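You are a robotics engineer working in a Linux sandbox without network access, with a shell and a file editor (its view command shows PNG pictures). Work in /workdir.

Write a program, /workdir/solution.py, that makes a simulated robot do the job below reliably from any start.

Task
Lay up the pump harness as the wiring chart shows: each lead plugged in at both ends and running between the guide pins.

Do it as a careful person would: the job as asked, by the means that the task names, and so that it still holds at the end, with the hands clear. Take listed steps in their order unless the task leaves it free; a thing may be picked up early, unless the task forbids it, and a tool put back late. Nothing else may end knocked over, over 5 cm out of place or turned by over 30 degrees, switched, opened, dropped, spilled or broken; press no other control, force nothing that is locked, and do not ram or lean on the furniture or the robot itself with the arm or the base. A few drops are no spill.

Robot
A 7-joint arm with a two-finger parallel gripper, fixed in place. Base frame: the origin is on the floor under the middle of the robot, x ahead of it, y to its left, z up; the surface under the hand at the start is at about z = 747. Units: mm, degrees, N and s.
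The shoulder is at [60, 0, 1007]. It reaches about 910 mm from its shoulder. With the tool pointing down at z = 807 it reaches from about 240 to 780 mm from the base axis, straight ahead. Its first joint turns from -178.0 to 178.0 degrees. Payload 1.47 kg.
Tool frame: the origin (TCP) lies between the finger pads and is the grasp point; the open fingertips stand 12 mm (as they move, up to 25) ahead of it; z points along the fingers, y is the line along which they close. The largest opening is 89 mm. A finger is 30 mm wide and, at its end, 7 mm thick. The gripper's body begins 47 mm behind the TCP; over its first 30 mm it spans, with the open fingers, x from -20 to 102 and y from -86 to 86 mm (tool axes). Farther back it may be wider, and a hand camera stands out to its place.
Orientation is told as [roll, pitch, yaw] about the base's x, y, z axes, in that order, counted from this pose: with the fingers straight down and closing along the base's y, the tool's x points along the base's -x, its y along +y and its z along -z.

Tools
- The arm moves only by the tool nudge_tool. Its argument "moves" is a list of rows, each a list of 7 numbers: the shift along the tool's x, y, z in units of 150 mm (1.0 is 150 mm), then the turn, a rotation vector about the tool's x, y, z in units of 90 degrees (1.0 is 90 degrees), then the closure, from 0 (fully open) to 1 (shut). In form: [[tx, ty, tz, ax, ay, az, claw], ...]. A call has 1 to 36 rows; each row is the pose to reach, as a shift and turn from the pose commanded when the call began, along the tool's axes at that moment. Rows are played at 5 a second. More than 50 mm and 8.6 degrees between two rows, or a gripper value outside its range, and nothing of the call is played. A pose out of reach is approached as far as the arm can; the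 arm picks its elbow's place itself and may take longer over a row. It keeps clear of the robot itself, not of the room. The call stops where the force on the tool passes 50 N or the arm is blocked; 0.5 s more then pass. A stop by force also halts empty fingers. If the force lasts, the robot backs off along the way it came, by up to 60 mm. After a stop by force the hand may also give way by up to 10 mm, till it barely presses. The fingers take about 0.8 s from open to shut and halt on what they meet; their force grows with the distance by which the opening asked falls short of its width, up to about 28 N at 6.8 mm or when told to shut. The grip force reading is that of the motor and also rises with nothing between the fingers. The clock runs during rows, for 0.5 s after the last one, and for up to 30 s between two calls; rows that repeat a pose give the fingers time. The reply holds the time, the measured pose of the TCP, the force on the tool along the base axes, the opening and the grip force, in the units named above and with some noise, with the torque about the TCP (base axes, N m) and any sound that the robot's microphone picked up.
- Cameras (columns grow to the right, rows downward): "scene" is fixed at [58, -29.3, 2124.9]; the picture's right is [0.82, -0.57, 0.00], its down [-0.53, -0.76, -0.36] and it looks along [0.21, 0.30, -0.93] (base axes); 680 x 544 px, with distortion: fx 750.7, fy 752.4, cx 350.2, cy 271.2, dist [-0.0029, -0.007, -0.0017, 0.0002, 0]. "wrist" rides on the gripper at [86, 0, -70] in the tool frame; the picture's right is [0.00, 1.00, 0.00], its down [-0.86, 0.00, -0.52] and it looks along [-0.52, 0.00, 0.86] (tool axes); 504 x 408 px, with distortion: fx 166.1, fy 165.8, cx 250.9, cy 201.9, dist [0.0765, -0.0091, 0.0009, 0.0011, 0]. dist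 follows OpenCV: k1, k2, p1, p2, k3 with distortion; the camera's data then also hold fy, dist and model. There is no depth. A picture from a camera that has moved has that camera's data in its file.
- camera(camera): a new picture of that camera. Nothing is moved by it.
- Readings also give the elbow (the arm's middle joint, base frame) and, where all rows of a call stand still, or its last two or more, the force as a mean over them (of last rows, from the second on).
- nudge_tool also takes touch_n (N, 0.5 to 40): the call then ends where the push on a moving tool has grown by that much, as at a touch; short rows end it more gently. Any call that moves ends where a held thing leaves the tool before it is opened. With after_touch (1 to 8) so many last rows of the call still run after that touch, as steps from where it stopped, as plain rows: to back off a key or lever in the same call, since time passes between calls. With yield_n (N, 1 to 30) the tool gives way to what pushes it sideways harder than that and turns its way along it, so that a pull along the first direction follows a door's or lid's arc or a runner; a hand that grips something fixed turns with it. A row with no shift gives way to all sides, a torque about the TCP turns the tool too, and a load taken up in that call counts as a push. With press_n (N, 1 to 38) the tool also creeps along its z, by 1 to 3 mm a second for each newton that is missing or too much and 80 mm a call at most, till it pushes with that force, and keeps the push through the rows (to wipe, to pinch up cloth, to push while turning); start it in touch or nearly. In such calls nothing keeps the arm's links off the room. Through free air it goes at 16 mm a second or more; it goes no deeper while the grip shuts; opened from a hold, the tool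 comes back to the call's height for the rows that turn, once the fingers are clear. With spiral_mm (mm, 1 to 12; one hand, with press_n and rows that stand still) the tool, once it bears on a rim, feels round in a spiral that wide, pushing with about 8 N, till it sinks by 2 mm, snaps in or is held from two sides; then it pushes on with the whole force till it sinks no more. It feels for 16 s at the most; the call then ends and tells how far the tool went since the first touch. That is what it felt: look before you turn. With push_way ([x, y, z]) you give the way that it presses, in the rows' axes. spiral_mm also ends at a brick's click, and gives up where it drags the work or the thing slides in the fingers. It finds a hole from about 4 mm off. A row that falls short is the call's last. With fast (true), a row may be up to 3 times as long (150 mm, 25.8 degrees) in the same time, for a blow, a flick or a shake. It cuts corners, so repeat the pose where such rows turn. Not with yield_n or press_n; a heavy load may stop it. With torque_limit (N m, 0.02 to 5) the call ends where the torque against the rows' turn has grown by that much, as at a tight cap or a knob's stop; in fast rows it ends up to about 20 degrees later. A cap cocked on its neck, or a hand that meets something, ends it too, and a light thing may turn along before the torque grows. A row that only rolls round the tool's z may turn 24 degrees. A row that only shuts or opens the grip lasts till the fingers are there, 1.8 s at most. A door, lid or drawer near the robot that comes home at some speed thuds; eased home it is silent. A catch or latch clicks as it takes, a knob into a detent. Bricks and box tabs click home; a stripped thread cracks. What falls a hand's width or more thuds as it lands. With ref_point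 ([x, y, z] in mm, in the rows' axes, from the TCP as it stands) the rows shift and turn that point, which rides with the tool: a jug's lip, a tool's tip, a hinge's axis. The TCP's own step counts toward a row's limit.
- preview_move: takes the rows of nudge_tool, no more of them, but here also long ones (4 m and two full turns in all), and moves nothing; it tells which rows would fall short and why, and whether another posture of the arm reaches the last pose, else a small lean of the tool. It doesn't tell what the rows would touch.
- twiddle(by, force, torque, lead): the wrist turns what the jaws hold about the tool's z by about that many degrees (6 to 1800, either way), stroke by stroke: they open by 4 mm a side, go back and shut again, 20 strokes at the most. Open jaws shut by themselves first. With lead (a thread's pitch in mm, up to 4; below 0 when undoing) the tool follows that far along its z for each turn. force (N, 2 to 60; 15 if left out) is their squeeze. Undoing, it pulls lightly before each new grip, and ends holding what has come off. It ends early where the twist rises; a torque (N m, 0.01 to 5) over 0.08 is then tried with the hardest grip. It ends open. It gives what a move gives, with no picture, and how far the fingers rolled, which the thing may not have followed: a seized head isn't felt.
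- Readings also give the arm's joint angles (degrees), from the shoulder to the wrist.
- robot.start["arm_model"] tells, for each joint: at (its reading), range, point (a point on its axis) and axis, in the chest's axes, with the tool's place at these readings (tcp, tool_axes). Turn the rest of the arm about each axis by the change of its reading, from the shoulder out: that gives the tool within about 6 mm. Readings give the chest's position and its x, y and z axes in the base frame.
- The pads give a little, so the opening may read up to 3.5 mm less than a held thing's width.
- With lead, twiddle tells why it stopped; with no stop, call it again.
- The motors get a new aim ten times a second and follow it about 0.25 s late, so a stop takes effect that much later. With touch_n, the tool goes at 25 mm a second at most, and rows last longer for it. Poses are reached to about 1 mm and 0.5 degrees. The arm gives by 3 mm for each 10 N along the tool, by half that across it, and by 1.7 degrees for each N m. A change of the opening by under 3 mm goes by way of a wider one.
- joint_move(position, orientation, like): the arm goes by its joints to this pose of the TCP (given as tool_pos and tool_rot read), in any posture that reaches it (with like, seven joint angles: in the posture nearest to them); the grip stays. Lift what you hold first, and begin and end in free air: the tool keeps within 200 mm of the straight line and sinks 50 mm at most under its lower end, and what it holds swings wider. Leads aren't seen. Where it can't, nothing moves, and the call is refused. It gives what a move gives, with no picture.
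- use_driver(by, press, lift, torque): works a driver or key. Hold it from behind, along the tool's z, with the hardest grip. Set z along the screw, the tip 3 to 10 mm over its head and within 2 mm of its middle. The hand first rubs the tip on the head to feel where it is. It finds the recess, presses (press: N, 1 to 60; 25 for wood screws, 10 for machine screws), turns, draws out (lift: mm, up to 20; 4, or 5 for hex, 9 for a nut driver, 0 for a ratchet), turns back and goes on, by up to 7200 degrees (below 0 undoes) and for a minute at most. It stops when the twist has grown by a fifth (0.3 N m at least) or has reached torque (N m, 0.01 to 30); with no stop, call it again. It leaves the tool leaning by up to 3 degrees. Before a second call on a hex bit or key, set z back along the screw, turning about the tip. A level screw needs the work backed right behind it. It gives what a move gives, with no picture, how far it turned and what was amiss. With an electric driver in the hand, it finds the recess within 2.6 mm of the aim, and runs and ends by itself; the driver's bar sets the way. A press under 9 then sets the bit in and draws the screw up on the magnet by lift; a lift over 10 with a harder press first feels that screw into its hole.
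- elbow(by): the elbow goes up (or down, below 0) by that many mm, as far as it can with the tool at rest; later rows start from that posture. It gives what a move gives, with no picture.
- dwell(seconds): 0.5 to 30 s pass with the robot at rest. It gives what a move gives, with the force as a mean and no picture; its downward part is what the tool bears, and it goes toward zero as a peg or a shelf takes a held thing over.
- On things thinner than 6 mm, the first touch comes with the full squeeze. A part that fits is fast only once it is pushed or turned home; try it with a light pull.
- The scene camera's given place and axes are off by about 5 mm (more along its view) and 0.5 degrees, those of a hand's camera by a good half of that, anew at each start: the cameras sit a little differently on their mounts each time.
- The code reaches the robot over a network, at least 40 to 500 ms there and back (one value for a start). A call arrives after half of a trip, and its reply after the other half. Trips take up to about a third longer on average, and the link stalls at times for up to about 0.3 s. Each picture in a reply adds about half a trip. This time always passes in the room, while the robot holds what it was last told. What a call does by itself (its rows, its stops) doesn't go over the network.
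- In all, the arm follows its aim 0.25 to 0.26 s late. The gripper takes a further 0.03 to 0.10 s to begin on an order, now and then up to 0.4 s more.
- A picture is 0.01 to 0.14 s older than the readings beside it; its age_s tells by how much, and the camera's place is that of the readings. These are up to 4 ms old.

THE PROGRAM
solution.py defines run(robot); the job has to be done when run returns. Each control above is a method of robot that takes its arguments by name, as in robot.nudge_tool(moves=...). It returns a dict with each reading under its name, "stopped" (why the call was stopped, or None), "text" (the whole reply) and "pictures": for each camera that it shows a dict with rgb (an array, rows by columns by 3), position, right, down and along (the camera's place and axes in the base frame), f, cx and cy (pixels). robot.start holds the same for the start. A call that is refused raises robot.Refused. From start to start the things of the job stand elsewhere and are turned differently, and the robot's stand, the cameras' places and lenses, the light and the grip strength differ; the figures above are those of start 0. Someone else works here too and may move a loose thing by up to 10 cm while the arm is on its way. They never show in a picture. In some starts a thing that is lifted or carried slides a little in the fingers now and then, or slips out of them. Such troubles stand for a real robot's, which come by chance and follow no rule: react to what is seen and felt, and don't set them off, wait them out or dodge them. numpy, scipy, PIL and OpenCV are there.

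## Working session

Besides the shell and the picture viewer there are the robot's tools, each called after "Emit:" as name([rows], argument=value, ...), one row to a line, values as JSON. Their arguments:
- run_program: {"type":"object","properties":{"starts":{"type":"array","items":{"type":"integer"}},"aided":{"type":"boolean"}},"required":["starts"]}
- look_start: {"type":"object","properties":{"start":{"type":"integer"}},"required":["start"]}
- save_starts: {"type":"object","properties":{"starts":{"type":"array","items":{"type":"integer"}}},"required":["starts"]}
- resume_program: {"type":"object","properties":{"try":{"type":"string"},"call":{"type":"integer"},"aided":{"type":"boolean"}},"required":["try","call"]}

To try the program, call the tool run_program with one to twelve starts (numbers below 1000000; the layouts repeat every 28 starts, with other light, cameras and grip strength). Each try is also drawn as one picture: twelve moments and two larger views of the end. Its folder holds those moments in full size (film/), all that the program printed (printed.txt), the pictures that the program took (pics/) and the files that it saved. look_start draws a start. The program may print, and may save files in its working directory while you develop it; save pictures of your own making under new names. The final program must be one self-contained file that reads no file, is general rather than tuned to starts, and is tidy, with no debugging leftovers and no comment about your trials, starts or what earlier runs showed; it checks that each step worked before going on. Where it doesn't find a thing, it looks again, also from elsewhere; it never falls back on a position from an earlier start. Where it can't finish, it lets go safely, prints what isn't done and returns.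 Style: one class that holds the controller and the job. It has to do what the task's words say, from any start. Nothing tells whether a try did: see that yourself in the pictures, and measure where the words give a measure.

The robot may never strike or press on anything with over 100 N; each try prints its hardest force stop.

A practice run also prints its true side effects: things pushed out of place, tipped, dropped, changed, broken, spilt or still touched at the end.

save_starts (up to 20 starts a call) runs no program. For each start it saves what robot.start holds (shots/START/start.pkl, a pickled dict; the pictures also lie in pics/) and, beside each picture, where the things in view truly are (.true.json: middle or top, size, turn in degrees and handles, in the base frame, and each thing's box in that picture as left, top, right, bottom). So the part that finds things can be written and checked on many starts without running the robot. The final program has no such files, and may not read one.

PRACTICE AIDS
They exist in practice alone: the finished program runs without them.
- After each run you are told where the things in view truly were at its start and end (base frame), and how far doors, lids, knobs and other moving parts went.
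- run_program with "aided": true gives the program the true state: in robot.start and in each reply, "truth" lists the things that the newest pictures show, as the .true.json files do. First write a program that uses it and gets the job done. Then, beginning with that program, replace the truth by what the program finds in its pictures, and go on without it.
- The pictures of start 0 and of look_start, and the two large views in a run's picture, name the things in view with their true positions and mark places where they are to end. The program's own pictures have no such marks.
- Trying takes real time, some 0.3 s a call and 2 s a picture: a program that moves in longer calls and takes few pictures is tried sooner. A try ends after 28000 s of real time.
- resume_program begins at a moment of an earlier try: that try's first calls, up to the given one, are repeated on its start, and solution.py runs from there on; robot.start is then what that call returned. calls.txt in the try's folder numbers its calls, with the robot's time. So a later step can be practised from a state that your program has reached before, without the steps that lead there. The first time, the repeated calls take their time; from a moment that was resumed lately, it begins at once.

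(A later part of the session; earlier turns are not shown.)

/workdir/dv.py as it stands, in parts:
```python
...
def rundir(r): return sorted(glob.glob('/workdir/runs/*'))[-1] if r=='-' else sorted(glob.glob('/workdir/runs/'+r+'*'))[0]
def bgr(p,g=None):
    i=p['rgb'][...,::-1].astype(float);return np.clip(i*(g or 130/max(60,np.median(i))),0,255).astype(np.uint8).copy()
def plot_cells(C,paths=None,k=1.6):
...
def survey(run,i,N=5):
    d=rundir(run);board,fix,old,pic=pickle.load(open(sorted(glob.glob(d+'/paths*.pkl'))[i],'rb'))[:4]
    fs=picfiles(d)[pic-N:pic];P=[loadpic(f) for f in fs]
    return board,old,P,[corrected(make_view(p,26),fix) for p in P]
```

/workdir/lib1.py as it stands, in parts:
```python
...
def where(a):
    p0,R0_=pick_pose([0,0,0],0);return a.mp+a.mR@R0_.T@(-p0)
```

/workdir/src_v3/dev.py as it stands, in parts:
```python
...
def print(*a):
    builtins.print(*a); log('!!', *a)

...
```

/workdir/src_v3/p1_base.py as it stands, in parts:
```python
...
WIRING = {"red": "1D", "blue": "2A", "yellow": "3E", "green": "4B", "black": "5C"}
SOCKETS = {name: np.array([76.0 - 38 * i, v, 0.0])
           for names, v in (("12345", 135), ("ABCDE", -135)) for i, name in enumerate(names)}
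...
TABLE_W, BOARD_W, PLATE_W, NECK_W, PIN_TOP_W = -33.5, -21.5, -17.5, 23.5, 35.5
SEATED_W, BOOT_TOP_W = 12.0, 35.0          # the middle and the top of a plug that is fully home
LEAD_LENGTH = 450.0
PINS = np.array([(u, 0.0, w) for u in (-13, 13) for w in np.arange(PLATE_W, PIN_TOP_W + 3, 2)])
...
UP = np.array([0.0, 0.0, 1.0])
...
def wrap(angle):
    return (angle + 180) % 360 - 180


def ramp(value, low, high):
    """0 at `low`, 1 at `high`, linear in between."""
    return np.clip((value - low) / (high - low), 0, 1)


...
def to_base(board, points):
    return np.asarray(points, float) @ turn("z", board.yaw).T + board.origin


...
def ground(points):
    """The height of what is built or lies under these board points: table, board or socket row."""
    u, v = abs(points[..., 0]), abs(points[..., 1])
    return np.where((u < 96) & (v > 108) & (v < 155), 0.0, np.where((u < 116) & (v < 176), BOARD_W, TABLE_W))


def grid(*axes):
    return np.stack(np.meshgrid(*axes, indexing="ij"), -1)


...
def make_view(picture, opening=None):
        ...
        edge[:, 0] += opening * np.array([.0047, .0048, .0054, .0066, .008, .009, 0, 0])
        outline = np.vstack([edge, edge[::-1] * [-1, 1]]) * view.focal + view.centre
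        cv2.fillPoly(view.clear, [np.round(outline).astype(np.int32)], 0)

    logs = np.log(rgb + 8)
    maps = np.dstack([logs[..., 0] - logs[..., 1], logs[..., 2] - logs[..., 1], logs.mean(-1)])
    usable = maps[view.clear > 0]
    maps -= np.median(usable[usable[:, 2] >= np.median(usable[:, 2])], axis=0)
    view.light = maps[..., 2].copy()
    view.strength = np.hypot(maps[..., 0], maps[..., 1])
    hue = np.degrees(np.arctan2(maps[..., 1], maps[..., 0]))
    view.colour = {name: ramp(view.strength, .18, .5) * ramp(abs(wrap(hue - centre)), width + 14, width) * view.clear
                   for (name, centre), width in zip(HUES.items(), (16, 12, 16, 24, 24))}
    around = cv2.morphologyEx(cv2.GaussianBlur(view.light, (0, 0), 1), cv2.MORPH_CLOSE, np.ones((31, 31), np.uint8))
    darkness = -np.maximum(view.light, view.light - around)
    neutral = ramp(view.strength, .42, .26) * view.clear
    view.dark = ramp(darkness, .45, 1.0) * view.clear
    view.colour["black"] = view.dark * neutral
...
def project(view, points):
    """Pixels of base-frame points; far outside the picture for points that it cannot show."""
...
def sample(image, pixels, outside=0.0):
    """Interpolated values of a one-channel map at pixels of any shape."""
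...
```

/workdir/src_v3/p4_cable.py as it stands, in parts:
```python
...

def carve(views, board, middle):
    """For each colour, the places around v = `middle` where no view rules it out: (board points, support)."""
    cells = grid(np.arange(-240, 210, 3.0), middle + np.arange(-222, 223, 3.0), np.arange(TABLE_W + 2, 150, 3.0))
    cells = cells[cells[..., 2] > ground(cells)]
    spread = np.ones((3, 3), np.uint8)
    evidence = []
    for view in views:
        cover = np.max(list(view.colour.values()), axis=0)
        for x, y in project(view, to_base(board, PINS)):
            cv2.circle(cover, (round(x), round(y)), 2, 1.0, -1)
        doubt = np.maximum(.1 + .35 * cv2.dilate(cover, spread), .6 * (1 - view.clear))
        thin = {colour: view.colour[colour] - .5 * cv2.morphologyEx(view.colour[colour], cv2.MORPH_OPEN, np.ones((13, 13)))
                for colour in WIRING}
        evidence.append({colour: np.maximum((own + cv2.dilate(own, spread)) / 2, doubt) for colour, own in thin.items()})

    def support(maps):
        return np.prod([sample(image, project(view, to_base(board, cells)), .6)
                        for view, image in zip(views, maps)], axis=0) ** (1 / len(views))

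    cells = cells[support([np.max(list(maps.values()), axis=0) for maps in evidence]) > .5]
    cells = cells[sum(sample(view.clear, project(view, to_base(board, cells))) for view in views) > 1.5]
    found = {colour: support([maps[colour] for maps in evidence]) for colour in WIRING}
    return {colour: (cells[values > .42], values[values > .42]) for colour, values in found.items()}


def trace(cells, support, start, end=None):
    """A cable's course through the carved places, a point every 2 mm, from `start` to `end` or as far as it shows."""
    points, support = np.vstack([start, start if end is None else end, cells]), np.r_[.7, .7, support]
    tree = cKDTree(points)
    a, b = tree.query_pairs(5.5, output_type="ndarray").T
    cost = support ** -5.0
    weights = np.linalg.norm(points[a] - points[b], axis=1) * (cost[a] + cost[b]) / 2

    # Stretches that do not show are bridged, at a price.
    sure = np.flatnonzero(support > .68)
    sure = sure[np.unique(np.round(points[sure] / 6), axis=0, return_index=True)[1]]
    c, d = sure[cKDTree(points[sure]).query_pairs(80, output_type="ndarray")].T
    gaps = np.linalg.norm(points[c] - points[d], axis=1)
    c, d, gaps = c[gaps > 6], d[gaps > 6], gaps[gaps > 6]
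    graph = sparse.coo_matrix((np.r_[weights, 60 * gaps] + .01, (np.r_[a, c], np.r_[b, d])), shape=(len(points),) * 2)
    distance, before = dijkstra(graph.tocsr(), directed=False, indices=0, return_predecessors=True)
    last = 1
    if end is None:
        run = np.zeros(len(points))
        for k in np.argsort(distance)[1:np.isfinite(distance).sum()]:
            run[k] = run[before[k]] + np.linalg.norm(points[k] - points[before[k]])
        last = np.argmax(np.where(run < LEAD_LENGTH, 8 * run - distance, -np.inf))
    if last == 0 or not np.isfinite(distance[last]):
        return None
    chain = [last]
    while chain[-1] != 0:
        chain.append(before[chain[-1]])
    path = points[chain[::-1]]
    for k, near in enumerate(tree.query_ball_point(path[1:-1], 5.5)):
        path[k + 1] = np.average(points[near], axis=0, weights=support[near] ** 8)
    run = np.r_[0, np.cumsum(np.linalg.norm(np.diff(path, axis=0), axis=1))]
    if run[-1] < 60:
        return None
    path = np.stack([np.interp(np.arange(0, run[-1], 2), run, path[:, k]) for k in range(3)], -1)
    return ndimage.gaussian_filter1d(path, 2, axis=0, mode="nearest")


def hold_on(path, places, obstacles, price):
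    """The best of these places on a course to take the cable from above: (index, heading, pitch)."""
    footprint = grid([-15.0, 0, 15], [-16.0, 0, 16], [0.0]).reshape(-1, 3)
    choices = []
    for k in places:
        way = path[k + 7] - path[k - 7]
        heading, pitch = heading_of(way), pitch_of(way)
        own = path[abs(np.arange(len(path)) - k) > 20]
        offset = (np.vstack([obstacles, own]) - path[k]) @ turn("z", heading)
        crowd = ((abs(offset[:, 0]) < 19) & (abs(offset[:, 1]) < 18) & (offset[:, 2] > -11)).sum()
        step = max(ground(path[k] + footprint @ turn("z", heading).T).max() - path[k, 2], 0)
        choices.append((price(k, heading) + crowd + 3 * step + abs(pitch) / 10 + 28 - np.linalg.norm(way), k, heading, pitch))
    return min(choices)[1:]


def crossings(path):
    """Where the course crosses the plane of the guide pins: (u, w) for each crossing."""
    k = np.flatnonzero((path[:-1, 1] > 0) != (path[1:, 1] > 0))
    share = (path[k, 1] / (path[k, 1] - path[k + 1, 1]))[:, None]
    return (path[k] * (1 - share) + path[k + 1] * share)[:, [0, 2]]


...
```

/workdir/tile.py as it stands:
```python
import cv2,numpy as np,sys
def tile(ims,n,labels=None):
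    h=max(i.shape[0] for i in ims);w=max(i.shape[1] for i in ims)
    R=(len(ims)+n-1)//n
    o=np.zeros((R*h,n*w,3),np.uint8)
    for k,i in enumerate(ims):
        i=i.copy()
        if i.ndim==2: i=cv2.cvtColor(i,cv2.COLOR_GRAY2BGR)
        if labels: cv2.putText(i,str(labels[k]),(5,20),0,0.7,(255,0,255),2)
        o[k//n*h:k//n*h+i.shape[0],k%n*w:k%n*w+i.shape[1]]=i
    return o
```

```bash
cd /workdir && python3 - <<'E'
import re
p=open('src/p4_cable.py').read()
old=p[p.index('def carve('):p.index('def trace(')]
new='''def strands(view):
    """For each colour, how surely each pixel shows a thin line of it, however faint."""
    levels = np.clip(128 + 100 * cv2.GaussianBlur(view.tint, (0, 0), .6), 0, 255)
    local = (levels - np.dstack([cv2.medianBlur(levels[..., k].round().astype(np.uint8), 41) for k in (0, 1)])) / 100
    strength, hue = np.hypot(local[..., 0], local[..., 1]), np.degrees(np.arctan2(local[..., 1], local[..., 0]))
    maps = {}
    for colour, (low, high) in {"red": (-12, 22), "yellow": (-96, -62), "green": (-172, -126), "blue": (98, 142)}.items():
        middle, width = (low + high) / 2, (high - low) / 2
        own = strength * ramp(abs(wrap(hue - middle)), width + 6, width)
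        peak = cv2.dilate(own, np.ones((5, 5), np.uint8))
        maps[colour] = ramp(own / np.maximum(peak, .25), .25, .8) * view.clear
    maps["black"] = view.colour["black"]
    return {colour: own - .5 * cv2.morphologyEx(own, cv2.MORPH_OPEN, np.ones((13, 13))) for colour, own in maps.items()}


def carve(views, board, middle):
    """For each colour, the places around v = `middle` where no view rules it out: (board points, support)."""
    cells = grid(np.arange(-240, 210, 3.0), middle + np.arange(-222, 223, 3.0), np.arange(TABLE_W + 2, 150, 3.0))
    cells = cells[cells[..., 2] > ground(cells)]
    spread = np.ones((3, 3), np.uint8)
    evidence = []
    for view in views:
        lines = strands(view)
        cover = np.max([*lines.values(), *view.colour.values()], axis=0)
        for x, y in project(view, to_base(board, PINS)):
            cv2.circle(cover, (round(x), round(y)), 2, 1.0, -1)
        doubt = np.maximum(.1 + .35 * cv2.dilate(cover, spread), .6 * (1 - view.clear))
        evidence.append({colour: np.maximum((own + cv2.dilate(own, spread)) / 2, doubt) for colour, own in lines.items()})

    def support(maps):
        return np.prod([sample(image, project(view, to_base(board, cells)), .6)
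                        for view, image in zip(views, maps)], axis=0) ** (1 / len(views))

    cells = cells[support([np.max(list(maps.values()), axis=0) for maps in evidence]) > .5]
    cells = cells[sum(sample(view.clear, project(view, to_base(board, cells))) for view in views) > 1.5]
    found = {colour: support([maps[colour] for maps in evidence]) for colour in WIRING}
    return {colour: (cells[values > .42], values[values > .42]) for colour, values in found.items()}


'''
p=p.replace(old,new)
open('src/p4_cable.py','w').write(p)
p=open('src/p1_base.py').read()
p=p.replace("    view.light = maps[..., 2].copy()\n","    view.tint, view.light = maps[..., :2].copy(), maps[..., 2].copy()\n")
open('src/p1_base.py','w').write(p)
E
cat > t13.py <<'E'
"""t13 run idx: show strands maps"""
from dv import *
import sys
board,old,P,V=survey(sys.argv[1],int(sys.argv[2]))
BG={'red':(0,0,255),'blue':(255,80,0),'yellow':(0,220,220),'green':(0,200,0),'black':(255,255,255)}
ims=[]
for k in map(int,sys.argv[3:]):
    S=strands(V[k]);im=np.clip(sum(S[c][...,None]*np.array(BG[c]) for c in S),0,255).astype(np.uint8)
    ims+= [cv2.resize(x[20:300,60:444],None,fx=2,fy=2,interpolation=cv2.INTER_CUBIC) for x in (bgr(P[k]),im)]
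cv2.imwrite('v/a.png',tile(ims,2))
E
python3 t13.py 020_start6 -1 0 2
```

```text
(no output)
```

View /workdir/v/a.png

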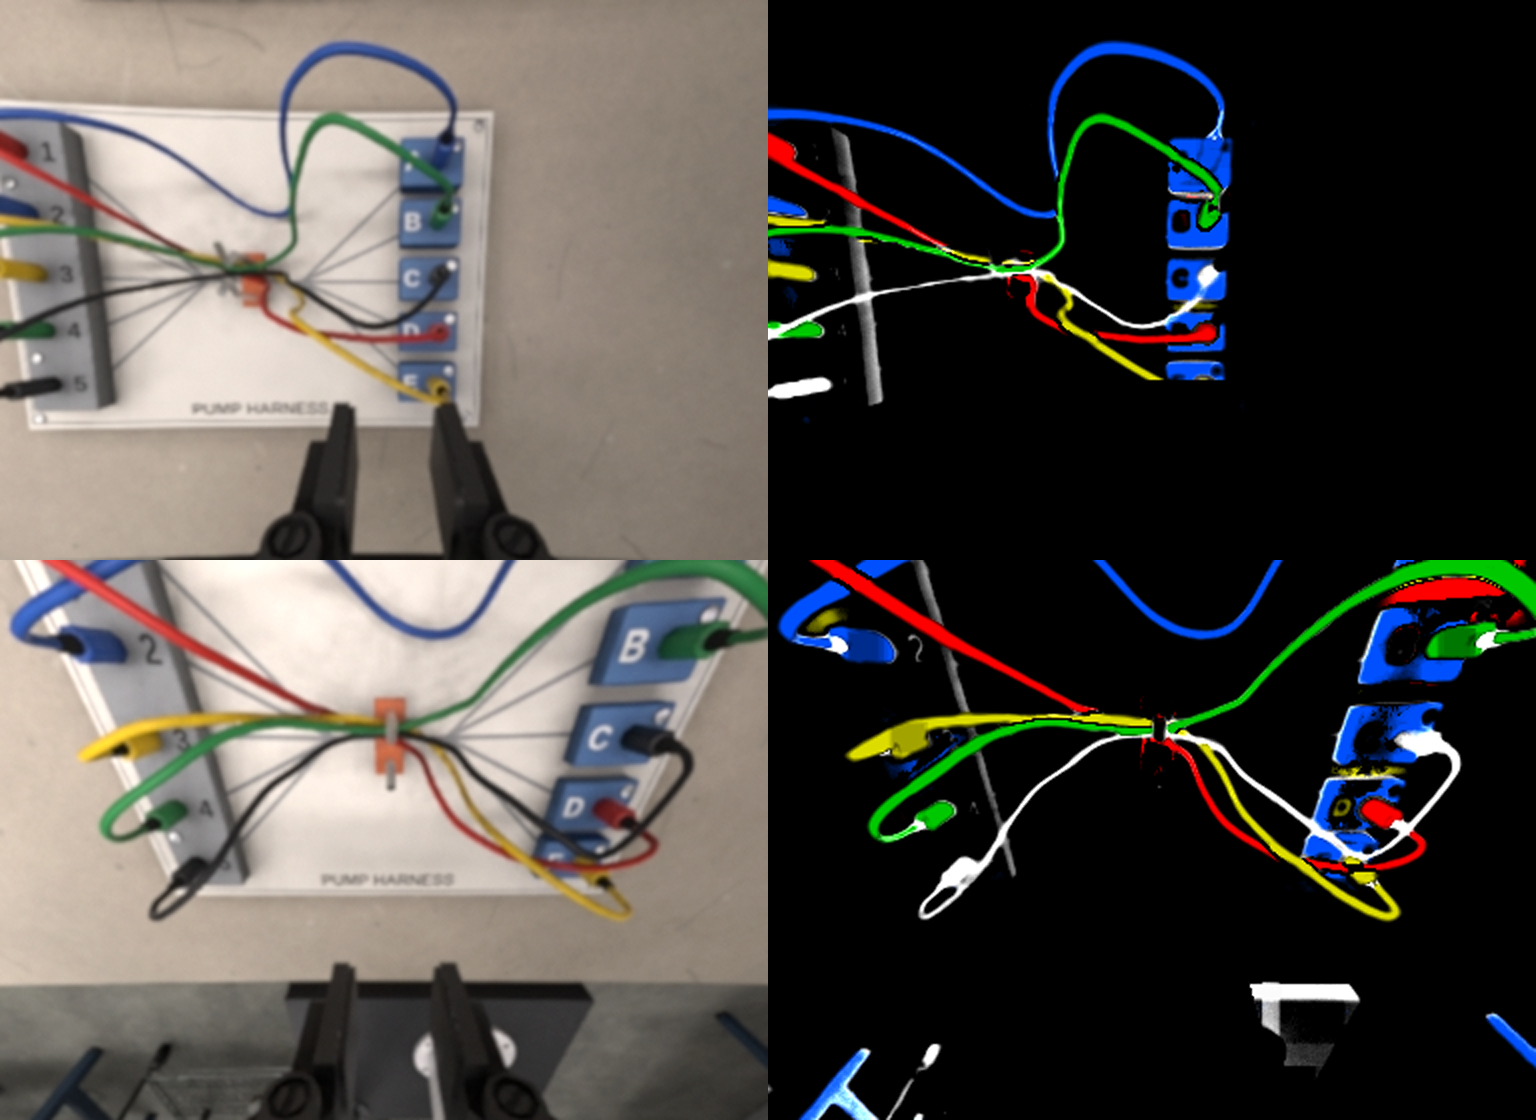

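```bash
cd /workdir && python3 - <<'E'
p=open('src/p4_cable.py').read()
old=p[p.index("    levels = np.clip(128 + 100"):p.index("    strength, hue = np.hypot(local")]
new='''    levels = np.clip(128 + 100 * view.tint, 0, 255).round().astype(np.uint8)
    around = np.dstack([cv2.medianBlur(levels[..., k], 41) for k in (0, 1)]) / 100 - 1.28
    local = cv2.GaussianBlur(view.tint, (0, 0), .6) - around * ramp(np.linalg.norm(around, axis=-1, keepdims=True), .3, .2)
'''
p=p.replace(old,new)
old=p[p.index('def trace('):p.index('def hold_on(')]
new='''def trace(cells, support, start, end=None):
    """A cable's course through the carved places from `start` to `end`, or as far as it shows.

    Returns a row (u, v, w, support) for every 2 mm, or None."""
    ends = np.array([start] if end is None else [start, end], float)
    points, support = np.vstack([ends, cells]), np.r_[[.7] * len(ends), support]
    tree = cKDTree(points)
    links = [(k, near) for k, point in enumerate(ends) for near in tree.query_ball_point(point, 15) if near >= len(ends)]
    a, b = np.unique(np.vstack([tree.query_pairs(5.5, output_type="ndarray"), *links]), axis=0).T
    cost = support ** -5.0
    weights = np.linalg.norm(points[a] - points[b], axis=1) * (cost[a] + cost[b]) / 2

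    # Stretches that do not show are bridged, at a price.
    sure = np.flatnonzero(support > .68)
    sure = sure[np.unique(np.round(points[sure] / 6), axis=0, return_index=True)[1]]
    c, d = sure[cKDTree(points[sure]).query_pairs(20 if end is None else 80, output_type="ndarray")].T
    gaps = np.linalg.norm(points[c] - points[d], axis=1)
    c, d, gaps = c[gaps > 6], d[gaps > 6], gaps[gaps > 6]
    graph = sparse.coo_matrix((np.r_[weights, 60 * gaps] + .01, (np.r_[a, c], np.r_[b, d])), shape=(len(points),) * 2)
    distance, before = dijkstra(graph.tocsr(), directed=False, indices=0, return_predecessors=True)
    last = 1
    if end is None:
        run = np.zeros(len(points))
        for k in np.argsort(distance)[1:np.isfinite(distance).sum()]:
            run[k] = run[before[k]] + np.linalg.norm(points[k] - points[before[k]])
        last = np.argmax(np.where(run < LEAD_LENGTH, 8 * run - distance, -np.inf))
    if last == 0 or not np.isfinite(distance[last]):
        return None
    chain = [last]
    while chain[-1] != 0:
        chain.append(before[chain[-1]])
    path = points[chain[::-1]]
    for k, near in enumerate(tree.query_ball_point(path[1:-1], 5.5)):
        path[k + 1] = np.average(points[near], axis=0, weights=support[near] ** 8)
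    run = np.r_[0, np.cumsum(np.linalg.norm(np.diff(path, axis=0), axis=1))]
    if run[-1] < 60:
        return None
    path = np.stack([np.interp(np.arange(0, run[-1], 2), run, path[:, k]) for k in range(3)], -1)
    path = ndimage.gaussian_filter1d(path, 2, axis=0, mode="nearest")
    return np.c_[path, [support[near].max(initial=0) for near in tree.query_ball_point(path, 3.5)]]


'''
p=p.replace(old,new)
p=p.replace("return (path[k] * (1 - share) + path[k + 1] * share)[:, [0, 2]]","return (path[k] * (1 - share) + path[k + 1] * share)[:, [0, 2]]")
open('src/p4_cable.py','w').write(p)
E
cat > t14.py <<'E'
"""t14 run idx...: re-trace and print length, crossing, unsupported mm"""
from dv import *
import sys
N=int(os.environ.get('N',5))
run=sys.argv[1];n=len(glob.glob(rundir(run)+'/paths*.pkl'))
idx=list(map(int,sys.argv[2:])) or range(n)
for i in idx:
    board,old,P,V=survey(run,i,N)
    C=carve(V,board,0)
    R={c:trace(*C[c],*(SOCKETS[n]+UP*BOOT_TOP_W for n in WIRING[c])) for c in old}
    def f(p):
        if p is None: return 'None'
        q=p[8:-8];return '%d %s u%d/%d'%(2*len(p),str(crossings(p).round().astype(int).tolist()).replace(', ',' '),2*(q[:,3]<.45).sum(),2*(q[:,3]<.65).sum())
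    print(run[4:],i,' | '.join(c[:3]+' '+f(p) for c,p in R.items()),flush=True)
E
(for r in 6 1 0 4; do python3 t14.py 020_start$r; done > /tmp/a.txt &) ; for r in 18 9 10 16; do python3 t14.py 020_start$r; done > /tmp/b.txt; sleep 20; cat /tmp/a.txt /tmp/b.txt
```

```text
start6 0 blu 448 [[159 10]] u0/2
start6 1 blu 460 [[157 12]] u0/2
start6 2 blu 454 [[15 -8]] u8/26
start6 3 red 456 [[97 8]] u0/0 | blu 452 [[31 -16]] u0/8
start6 4 red 458 [[9 -7]] u0/8 | blu 452 [[48 -15]] u0/6
start6 5 red 460 [[9 -9]] u0/10 | blu 454 [[48 -15]] u0/8
start6 6 red 462 [[9 -10]] u0/8 | blu 452 [[48 -15]] u0/4
start6 7 red 458 [[9 -7]] u0/4 | blu 452 [[48 -15]] u0/6
start6 8 red 464 [[9 -9]] u0/16 | blu 452 [[51 -15]] u0/26 | yel 450 [[68 63]] u0/0
start6 9 red 464 [[8 -7]] u2/56 | blu 452 [[51 -16]] u0/4 | yel 452 [[8 4]] u0/10
start6 10 red 462 [[8 -7]] u0/58 | blu 452 [[51 -15]] u0/6 | yel 452 [[8 4]] u0/14
start6 11 red 464 [[7 -10]] u0/56 | blu 452 [[51 -15]] u0/6 | yel 454 [[8 4]] u0/16
start6 12 red 466 [[6 -11]] u0/56 | blu 452 [[51 -15]] u0/8 | yel 450 [[8 7]] u0/12
start6 13 red 466 [[8 -13]] u0/54 | blu 452 [[51 -16]] u0/12 | yel 450 [[9 7]] u0/12 | gre 454 [[110 79]] u0/0
start6 14 red 474 [[9 -12]] u4/62 | blu 454 [[51 -16]] u0/18 | yel 450 [[8 7]] u0/10 | gre 454 [[109 80]] u0/0
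start6 15 red 466 [[2 -8]] u0/112 | blu 454 [[51 -16]] u0/6 | yel 458 [[7 -7]] u0/6 | gre 454 [[9 7]] u0/38
start6 16 red 464 [[2 -8]] u0/108 | blu 454 [[51 -16]] u0/8 | yel 454 [[7 -7]] u0/10 | gre 456 [[9 5]] u0/34
start6 17 red 414 [[1 25]] u62/90 | blu 454 [[51 -16]] u0/8 | yel 456 [[7 -6]] u0/8 | gre 454 [[9 7]] u0/36
start6 18 red 456 [[3 1]] u24/74 | blu 452 [[52 -16]] u0/6 | yel 456 [[7 -5]] u0/46 | gre 456 [[10 7]] u2/40 | bla 464 [[44 97]] u0/0
start6 19 red 468 [[2 -11]] u2/76 | blu 452 [[51 -16]] u0/8 | yel 456 [[7 -4]] u0/44 | gre 462 [[9 7]] u0/48 | bla 462 [[44 97]] u0/2
start6 20 red 464 [[0 -8]] u0/90 | blu 452 [[51 -16]] u0/4 | yel 454 [[8 -1]] u0/48 | gre 458 [[6 -5]] u0/2 | bla 464 [[3 -5]] u0/22
start6 21 red 460 [[0 -7]] u0/92 | blu 454 [[51 -16]] u0/6 | yel 460 [[6 -15]] u0/44 | gre 456 [[6 -2]] u0/6 | bla 472 [[3 -2]] u0/16
start6 22 red 468 [[0 -7]] u0/90 | blu 452 [[51 -16]] u0/4 | yel 454 [[8 -1]] u0/58 | gre 458 [[6 -5]] u0/0 | bla 470 [[3 -2]] u0/22
start6 23 red 462 [[0 -8]] u0/98 | blu 452 [[51 -16]] u0/8 | yel 456 [[6 -4]] u0/58 | gre 460 [[6 -5]] u0/0 | bla 470 [[3 -4]] u0/26
start6 24 red 468 [[2 -16]] u0/92 | blu 452 [[52 -16]] u0/8 | yel 454 [[8 1]] u0/48 | gre 458 [[6 -4]] u0/2 | bla 466 [[3 -2]] u0/28
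start6 25 red 468 [[1 -12]] u0/98 | blu 452 [[51 -16]] u0/12 | yel 466 [[6 -15]] u0/62 | gre 458 [[6 -4]] u0/0 | bla 480 [[5 -13]] u0/28
start6 26 red 468 [[2 -16]] u0/92 | blu 454 [[51 -16]] u0/4 | yel 460 [[11 -10]] u0/56 | gre 458 [[6 -5]] u0/0 | bla 462 [[3 -3]] u0/18
start6 27 red 466 [[0 -2]] u0/90 | blu 450 [[52 -16]] u0/8 | yel 454 [[8 1]] u0/52 | gre 458 [[6 -5]] u0/2 | bla 470 [[3 -2]] u0/26
start6 28 red 462 [[0 -7]] u0/86 | blu 450 [[51 -16]] u0/6 | yel 454 [[8 -2]] u0/54 | gre 458 [[6 -4]] u0/2 | bla 472 [[4 -3]] u0/28
start6 29 red 462 [[0 -5]] u0/88 | blu 452 [[51 -16]] u0/4 | yel 466 [[7 -13]] u0/50 | gre 458 [[6 -4]] u0/2 | bla 464 [[4 -2]] u0/22
start1 0 bla 460 [[50 57]] u0/0
start1 1 bla 464 [[8 -2]] u0/20
start1 2 red 456 [[123 47]] u0/0 | bla 464 [[8 -4]] u0/22
start1 3 red 460 [[-4 -4]] u0/12 | bla 466 [[8 -2]] u0/32
start1 4 red 462 [[-3 -1]] u0/6 | blu 588 [[9 2]] u138/286 | bla 468 [[8 6]] u0/24
start1 5 red 456 [[1 4]] u0/0 | blu 454 [[110 82]] u26/212 | gre 456 [[109 82]] u0/0 | bla 470 [[8 7]] u0/32
start1 6 red 470 [[0 4]] u0/18 | blu 602 [[8 7]] u154/288 | gre 460 [[7 8]] u0/2 | bla 466 [[8 7]] u0/50
start1 7 red 468 [[1 5]] u0/20 | blu 442 [[78 77]] u68/228 | yel 452 [[78 78]] u0/0 | gre 464 [[7 8]] u0/12 | bla 466 [[8 10]] u2/58
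start1 8 red 464 [[-1 1]] u6/44 | blu 626 [[10 4]] u168/288 | yel 456 [[7 4]] u0/0 | gre 458 [[10 4]] u12/34 | bla 472 [[8 -2]] u2/72
start1 9 red 466 [[-1 3]] u8/42 | blu 480 [[10 4]] u164/272 | yel 456 [[7 4]] u0/0 | gre 458 [[10 4]] u14/34 | bla 470 [[8 -3]] u0/70
start0 0 bla 458 [[61 6]] u0/0
start0 1 bla 466 [[6 -14]] u0/20
start0 2 yel 452 [[60 38]] u0/6 | bla 460 [[5 -5]] u0/24
start0 3 yel 458 [[8 6]] u0/12 | bla 478 [[-5 -17]] u0/70
start0 4 blu 410 [[-2 60]] u0/0 | yel 456 [[33 27]] u0/16 | bla 462 [[10 -16]] u10/72
start0 5 blu 418 [[-6 17]] u0/4 | yel 456 [[34 -8]] u0/18 | bla 460 [[-4 -7]] u0/58
start0 6 blu 418 [[-6 17]] u0/10 | yel 454 [[34 -8]] u0/20 | bla 460 [[-4 -7]] u0/58
start0 7 blu 418 [[-6 17]] u0/2 | yel 454 [[34 -7]] u0/18 | bla 462 [[-4 -7]] u2/58
start0 8 blu 416 [[-27 32]] u0/0 | yel 456 [[17 -10]] u0/10 | bla 440 [[-6 -7]] u0/74
start0 9 red 458 [[119 28]] u0/0 | blu 418 [[-27 31]] u0/2 | yel 458 [[17 -8]] u0/12 | bla 468 [[-8 -8]] u0/70
start0 10 red 458 [[8 -8]] u0/0 | blu 414 [[-27 31]] u0/0 | yel 456 [[18 -10]] u0/44 | bla 448 [[-5 -6]] u0/76
start0 11 red 456 [[8 -8]] u0/0 | blu 414 [[-27 31]] u0/0 | yel 458 [[19 -8]] u0/42 | bla 460 [[-4 -5]] u0/74
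start0 12 red 460 [[7 -6]] u0/6 | blu 418 [[-27 30]] u0/12 | yel 456 [[18 -8]] u0/34 | bla 468 [[-8 -6]] u0/68
start0 13 red 464 [[7 -7]] u0/6 | blu 416 [[-27 30]] u0/10 | yel 460 [[18 -10]] u0/36 | bla 466 [[-7 -9]] u0/68
start0 14 red 460 [[6 -10]] u0/12 | blu 416 [[-28 30]] u0/8 | yel 458 [[19 -8]] u0/30 | gre 454 [[106 95]] u0/0 | bla 448 [[-7 -9]] u0/62
start0 15 red 460 [[9 -5]] u0/0 | blu 416 [[-21 21]] u0/4 | yel 454 [[20 -7]] u0/26 | gre 454 [[108 92]] u0/0 | bla 480 [[-8 -11]] u6/68
start0 16 red 458 [[9 -4]] u0/0 | blu 416 [[-21 21]] u0/4 | yel 458 [[20 -7]] u0/22 | gre 454 [[108 92]] u0/0 | bla 456 [[11 -2]] u14/50
start0 17 red 462 [[9 -6]] u0/28 | blu 416 [[-21 14]] u0/8 | yel 462 [[21 -7]] u0/30 | gre 460 [[9 8]] u0/8 | bla 466 [[-1 -2] [39 -7] [42 10]] u0/52
start0 18 red 466 [[15 4]] u4/76 | blu 416 [[-21 18]] u0/8 | yel 452 [[25 -8]] u0/44 | gre 454 [[9 -1]] u0/22 | bla 462 [[-5 0] [35 -11] [42 8]] u0/56
start0 19 red 470 [[14 -7]] u4/78 | blu 416 [[-21 19]] u0/10 | yel 456 [[25 -7]] u0/40 | gre 458 [[9 -1]] u0/28 | bla 476 [[-10 -9] [35 -11] [42 8]] u0/66
start0 20 red 464 [[9 -11]] u0/90 | blu 412 [[-8 11]] u0/24 | yel 456 [[37 -9]] u0/38 | gre 454 [[8 9]] u0/10 | bla 464 [[-3 1] [41 -11] [44 3]] u0/48
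start0 21 red 460 [[9 -5]] u0/26 | blu 418 [[-24 18]] u0/8 | yel 454 [[21 -7]] u0/22 | gre 462 [[4 -11]] u6/88 | bla 466 [[-4 -2] [39 -11] [45 8]] u0/38
start0 22 red 464 [[11 -5]] u0/46 | blu 416 [[-21 16]] u0/0 | yel 458 [[26 -6]] u0/22 | gre 456 [[9 2]] u0/6 | bla 466 [[8 -5]] u0/68
start0 23 red 466 [[13 -5]] u0/38 | blu 416 [[-21 16]] u0/0 | yel 460 [[26 -6]] u0/22 | gre 454 [[9 4]] u0/26 | bla 462 [[6 -4]] u0/64
start0 24 red 462 [[11 -2]] u0/40 | blu 416 [[-18 10]] u0/12 | yel 456 [[23 -7]] u0/20 | gre 456 [[6 -1]] u0/60 | bla 466 [[1 -1] [42 -10] [46 6]] u0/60
start0 25 red 462 [[9 -3]] u0/46 | blu 410 [[0 12]] u0/18 | yel 444 [[33 -10]] u0/30 | gre 452 [[5 -4]] u2/46 | bla 468 [[9 -10] [39 -14] [47 5]] u0/44
start18 0 
start18 1 red 454 [[140 64]] u58/72
start18 2 red 462 [[9 -10]] u0/0
start18 3 red 460 [[9 -10]] u0/0
start18 4 red 462 [[9 -10]] u0/6 | blu 444 [[162 2]] u0/0
start18 5 red 460 [[9 -10]] u0/10 | blu 444 [[165 -1]] u0/0
start18 6 red 460 [[9 -11]] u0/4 | blu 444 [[96 130]] u34/256
start18 7 red 460 [[9 -12]] u0/6 | blu 488 [[107 3]] u40/320
start18 8 red 460 [[-8 -13]] u0/4 | blu 536 [[-9 2]] u204/364
start18 9 red 464 [[-8 -10]] u0/10 | blu 542 [[79 71]] u74/356 | yel 452 [[79 71]] u0/0
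start18 10 red 468 [[-8 -9]] u0/8 | blu 580 [[-8 -9]] u218/348 | yel 452 [[60 34]] u0/0
start18 11 red 462 [[0 -4]] u4/62 | blu 516 [[9 5]] u174/312 | yel 452 [[8 2]] u0/0
start18 12 red 464 [[-1 -4]] u2/64 | blu 516 [[8 5]] u186/324 | yel 454 [[7 0]] u0/0
start9 0 bla 458 [[74 31]] u0/0
start9 1 bla 462 [[9 -7]] u0/14
start9 2 blu 444 [[162 10]] u0/0 | bla 462 [[8 -7]] u0/14
start9 3 blu 454 [[8 -2]] u0/20 | bla 462 [[8 -9]] u0/2
start9 4 blu 452 [[9 -10]] u0/14 | yel 452 [[73 87]] u0/0 | bla 464 [[9 -8]] u0/8
start9 5 blu 450 [[9 -5]] u0/18 | yel 452 [[68 63]] u0/0 | bla 460 [[8 -9]] u0/6
start9 6 blu 456 [[8 0]] u0/22 | yel 452 [[66 61]] u0/0 | bla 458 [[8 -9]] u0/0
start9 7 blu 448 [[11 -5]] u4/26 | yel 454 [[8 -4]] u0/0 | bla 472 [[9 -17]] u0/12
start9 8 blu 448 [[11 -7]] u8/26 | yel 456 [[7 -7]] u0/4 | gre 454 [[114 68]] u0/0 | bla 472 [[9 -16]] u0/20
start9 9 blu 450 [[11 -11]] u6/48 | yel 452 [[7 -2]] u0/0 | gre 454 [[5 4]] u0/18 | bla 464 [[9 -7]] u0/22
start9 10 red 458 [[106 47]] u0/0 | blu 452 [[11 -7]] u10/62 | yel 452 [[7 -2]] u0/0 | gre 454 [[4 3]] u0/8 | bla 464 [[9 -5]] u0/40
start9 11 red 460 [[9 3]] u0/0 | blu 456 [[11 -8]] u20/68 | yel 462 [[6 -11]] u0/6 | gre 474 [[7 -15]] u0/26 | bla 460 [[8 -5]] u0/42
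start9 12 red 458 [[9 5]] u0/2 | blu 456 [[11 -7]] u20/64 | yel 458 [[6 -11]] u0/6 | gre 472 [[7 -14]] u0/22 | bla 460 [[8 -3]] u0/32
start10 0 bla 460 [[53 59]] u0/0
start10 1 bla 464 [[8 -7]] u0/12
start10 2 blu 448 [[162 13]] u0/0 | bla 464 [[8 -7]] u0/16
start10 3 blu 450 [[164 10]] u0/0 | bla 464 [[8 -7]] u0/12
start10 4 blu 442 [[162 13]] u0/0 | bla 462 [[6 -9]] u0/30
start10 5 blu 450 [[164 10]] u0/0 | bla 462 [[8 -7]] u0/16
start10 6 blu 450 [[19 -3]] u0/0 | bla 464 [[9 -11]] u0/32
start10 7 red 460 [[17 -8]] u0/10 | blu 450 [[26 -11]] u0/4 | bla 468 [[9 -15]] u0/66
start10 8 red 460 [[5 -3]] u0/6 | blu 448 [[147 -9]] u0/0 | bla 462 [[8 -9]] u0/30
start10 9 red 468 [[9 -7]] u0/34 | blu 452 [[9 9]] u0/16 | bla 464 [[8 -10]] u0/28
start10 10 red 464 [[7 -12]] u0/34 | blu 456 [[9 1]] u0/50 | yel 456 [[11 41]] u0/0 | bla 466 [[8 -7]] u0/48
start10 11 red 466 [[2 -2]] u0/50 | blu 456 [[9 -5]] u0/60 | yel 456 [[12 42]] u0/0 | bla 468 [[9 -11]] u0/60
start10 12 red 462 [[5 -2]] u0/40 | blu 458 [[10 10]] u0/28 | yel 464 [[5 5]] u0/14 | bla 472 [[9 -13]] u0/66
start10 13 red 470 [[1 1]] u0/36 | blu 456 [[9 1]] u0/36 | yel 454 [[24 54]] u0/0 | bla 476 [[8 -4]] u0/74
start10 14 red 470 [[1 -3]] u2/42 | blu 454 [[9 -7]] u0/36 | yel 454 [[26 43]] u0/0 | bla 476 [[8 -14]] u0/52
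start10 15 red 464 [[1 -5]] u2/32 | blu 460 [[9 -8]] u0/44 | yel 460 [[7 12]] u0/8 | bla 472 [[8 -10]] u0/72
start10 16 red 470 [[2 -4]] u0/34 | blu 456 [[9 -7]] u0/40 | yel 460 [[6 11]] u0/10 | bla 468 [[8 -11]] u0/74
start16 0 bla 460 [[57 -13]] u0/0
start16 1 bla 470 [[8 -14]] u0/36
start16 2 blu 514 [[174 -4]] u0/56 | bla 466 [[8 -13]] u0/38
start16 3 blu 450 [[166 5]] u12/16 | bla 466 [[8 -14]] u0/30
start16 4 blu 450 [[8 -5]] u0/24 | bla 468 [[8 -8]] u0/34
start16 5 blu 452 [[8 -2]] u0/24 | yel 450 [[75 75]] u0/0 | bla 470 [[9 -10]] u0/52
start16 6 blu 450 [[10 -4]] u14/34 | yel 452 [[8 -1]] u0/0 | bla 466 [[7 -10]] u0/38
start16 7 blu 458 [[11 -7]] u18/42 | yel 454 [[8 -1]] u0/10 | gre 456 [[113 73]] u0/4 | bla 464 [[7 -7]] u0/32
start16 8 blu 460 [[6 -1]] u2/54 | yel 454 [[2 -11]] u0/20 | gre 454 [[7 12]] u0/14 | bla 472 [[0 0]] u0/78
start16 9 red 456 [[0 6]] u0/48 | blu 450 [[12 18]] u0/44 | yel 458 [[6 -8]] u0/18 | gre 520 [[57 32]] u102/104 | bla 470 [[8 1]] u0/36
start16 10 red 456 [[3 -2]] u0/56 | blu 452 [[9 16]] u0/40 | yel 454 [[8 -7]] u0/14 | gre 488 [[67 81]] u102/102 | bla 466 [[9 -10]] u0/32
start16 11 red 462 [[4 -9]] u0/36 | blu 454 [[12 12]] u0/40 | yel 456 [[9 -9]] u0/28 | gre None | bla 466 [[9 -10]] u0/58
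start16 12 red 458 [[3 -1]] u0/30 | blu 454 [[12 13]] u0/44 | yel 454 [[9 -8]] u0/26 | gre None | bla 466 [[8 -7]] u0/56
```

```bash
cd /workdir && python3 - <<'E'
from dv import *
ims=[]
for run,i in (('020_start1',4),('020_start18',6)):
    board,old,P,V=survey(run,i)
    ims+=[bgr(P[k])[:300] for k in (0,1,2,3,4)]
    C=carve(V,board,0);c='blue'
    b=plot_cells({c:C[c]},{c:trace(*C[c],*(SOCKETS[n]+UP*BOOT_TOP_W for n in WIRING[c]))},1.2)
    ims.append(cv2.resize(b,(504,300)))
cv2.imwrite('v/a.png',tile(ims,3))
E
```

```text
(no output)
```

View /workdir/v/a.png

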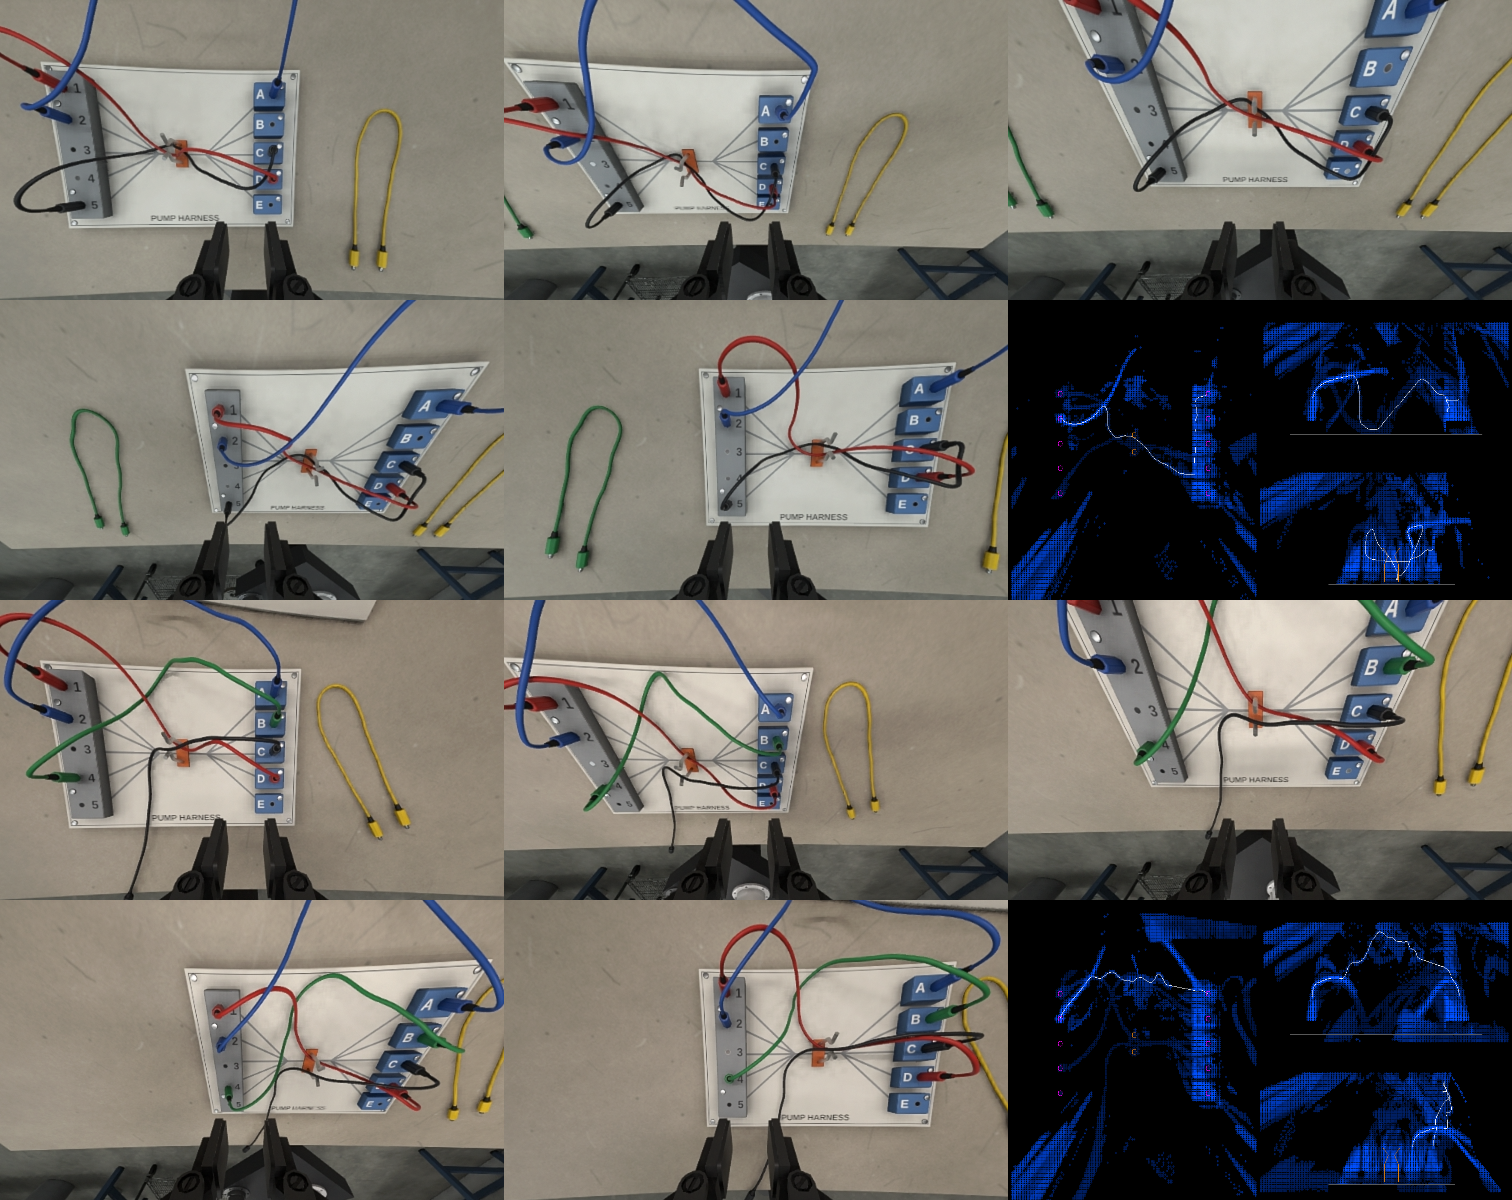

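```bash
cd /workdir && for r in 020_start0 020_start1 020_start10 020_start16 020_start18 020_start4 020_start6 020_start9; do echo == $r; grep -h "press_n" runs/$r/log.txt | sed 's/.*op: \([0-9.]*\).*first touch: \(\[[^]]*\]\)[^;]*;\(heard: [a-z, ]*\)\?.*/\1\2\3/' | sed 's/heard: //; s/, / /g' | tr '\n' '|' | cut -c1-600; echo; grep -h '^!!' runs/$r/log.txt | cut -c1-80 | sort | uniq -c; done
```

```text
== 020_start0
12.0[1.0 -0.5 -7.2]snap|12.9[2.9 -3.2 -10.2]snap|12.1[-0.6 0.8 -7.4]snap|11.6[1.3 -1.2 -8.0]snap|11.9[-1.1 1.1 -7.7]snap|12.1[1.4 -0.9 -8.1]snap|11.7[1.0 -0.5 -7.6]snap|  . 470 764s nudge 3 {'press_n': 20} P: [347.5 499.4 801.7];F: [-0.2 1.1 -0.4];mean force: [-0.01 0.12 0.14];op: 0.0;elbow: [73.7 292.0 1052.3];stopped in row 3: the held thing left the tool; the commanded pose is now the measured one [90 72 -14 58 -50 102 133]|12.0[-2.3 1.8 -9.2]snap|11.9[0.9 -0.8 -7.6]snap|11.7[-0.8 0.9 -7.4]snap|

      1 !! blue: the plug slipped from the fingers
      1 !! home 12345ABCDE laid ['black', 'blue', 'green', 'red']
      1 !! red: the plug slipped from the fingers
      2 !! the fingers did not close on the blue cable alone
      5 !! the fingers did not close on the yellow cable alone
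== 020_start1
12.1[0.9 -0.9 -7.4]snap|12.0[-0.3 0.5 -7.1]snap|12.0[0.8 -0.9 -7.6]snap|12.1[-2.0 0.7 -8.0]snap|11.9[-1.1 0.2 -7.4]snap|12.3[1.3 -0.4 -8.0]snap|11.9[1.4 -1.4 -9.3]snap|12.1[-0.5 0.6 -7.0]snap|11.9[-2.0 1.4 -6.5]snap|11.9[1.3 -1.0 -7.6]snap|

      1 !! blue: the arm was stopped (stopped in row 6: the held thing left the tool; th
      1 !! blue: the fingers did not close on the blue cable alone
      1 !! blue: the fingers did not close on the blue plug alone
      1 !! home 12345ABCDE laid ['black', 'blue', 'green', 'red', 'yellow']
== 020_start10
12.0[0.0 -1.0 -7.8]snap|11.9[-0.2 1.3 -8.5]snap|12.0[-0.1 1.4 -7.9]snap|12.0[-0.1 -2.7 -10.2]snap|12.2[0.1 -1.1 -8.1]snap|12.0[0.2 2.0 -8.4]snap|12.1[-0.3 1.7 -7.8]snap|12.4[-0.1 -1.0 -8.1]snap|

      1 !! green: the fingers did not close on the green cable alone
      3 !! green: the fingers met something beside the green plug
      1 !! home 1235ACDE laid ['black', 'blue', 'red', 'yellow']
      3 !! the fingers did not close on the blue cable alone
      1 !! yellow: the arm was stopped (stopped in row 11: the held thing left the tool;
      2 !! yellow: the fingers did not close on the yellow plug alone
== 020_start16
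12.3[0.1 -0.9 -6.8]snap|12.0[-0.2 1.9 -8.1]snap|12.0[0.2 1.6 -7.3]snap|11.9[1.1 1.0 -10.9]snap|11.9[0.1 1.4 -7.9]snap|11.9[-0.4 -1.4 -7.9]snap|12.2[0.2 -1.7 -7.9]snap|11.9[-0.2 2.5 -8.5]snap|12.1[0.1 -1.6 -7.9]snap|12.2[0.0 1.7 -7.3]snap|

      1 !! green: the fingers met something beside the green plug
      1 !! home 12345ABCDE laid ['black', 'blue', 'red', 'yellow']
      1 !! red: the fingers met something beside the red plug
      1 !! the fingers did not close on the blue cable alone
== 020_start18
11.8[1.1 -0.8 -7.5]snap|0.0[-3.1 1.8 -10.6]|12.0[1.0 -0.2 -7.3]snap|10.4[-0.9 0.4 -11.0]snap|11.7[1.3 -0.8 -7.2]snap|11.8[-1.7 1.0 -9.4]snap|11.9[2.1 -2.4 -8.7]snap|12.1[-1.2 0.0 -7.3]snap|12.1[1.4 -1.0 -7.5]snap|

      1 !! black: the arm was stopped (stopped in row 10: the held thing left the tool; 
      5 !! black: the black cable could not be followed
      1 !! green: the arm was stopped (out of reach)
      5 !! green: the green cable could not be followed
      1 !! green: the plug slipped from the fingers
      1 !! home 123ABCDE laid ['blue', 'red', 'yellow']
      3 !! the fingers did not close on the blue cable alone
== 020_start4
11.8[0.2 -1.2 -7.7]snap|12.2[-0.3 1.7 -8.0]snap|12.0[0.2 1.5 -7.9]snap|12.0[0.4 -2.0 -8.5]snap|12.1[0.2 1.7 -7.5]snap|12.1[0.2 -2.1 -8.4]snap|11.9[0.2 -1.7 -7.9]snap|0.0[-0.2 4.2 -4.7]|12.0[0.1 -1.3 -6.9]snap|12.4[0.2 2.0 -8.3]snap|

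      1 !! green: the arm was stopped (stopped in row 10: the held thing left the tool; 
      1 !! home 2345ABCDE laid ['black', 'blue', 'green', 'yellow']
      1 !! red: the plug slipped from the fingers
      5 !! red: the red cable could not be followed
== 020_start6
12.0[0.0 1.0 -7.6]snap|12.0[0.0 -1.7 -7.8]snap|12.0[-0.2 -1.7 -8.3]snap|12.5[-0.1 1.3 -8.7]snap|12.0[0.2 1.3 -7.8]snap|12.2[-0.2 -1.8 -7.9]snap|11.8[-0.1 -1.9 -8.1]snap|11.8[0.0 2.4 -10.8]snap|11.9[0.3 -1.7 -8.1]snap|12.6[-0.1 -5.5 -7.4]|12.6[0.3 -4.8 -6.7]|12.1[0.0 -0.5 -10.0]snap|

      1 !! black: the plug did not snap into socket 5
      1 !! home 12345ABCDE laid ['black', 'green', 'red']
      1 !! red: the arm was stopped (stopped in row 1: the held thing left the tool; the
     19 !! the fingers did not close on the blue cable alone
== 020_start9
12.0[0.3 -1.5 -8.3]snap|12.1[0.0 1.1 -7.7]snap|12.0[0.2 1.3 -7.3]snap|12.0[0.3 -2.0 -8.8]snap|12.0[0.1 1.3 -7.8]snap|12.1[0.3 -1.6 -7.5]snap|11.9[0.5 -1.3 -8.0]snap|11.9[0.2 2.6 -8.5]snap|12.0[0.1 -1.6 -8.4]snap|12.3[0.1 1.6 -8.6]snap|

      1 !! black: the arm was stopped (stopped in row 9: the held thing left the tool; t
      1 !! home 12345ABCDE laid ['black', 'blue', 'green', 'red', 'yellow']
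```

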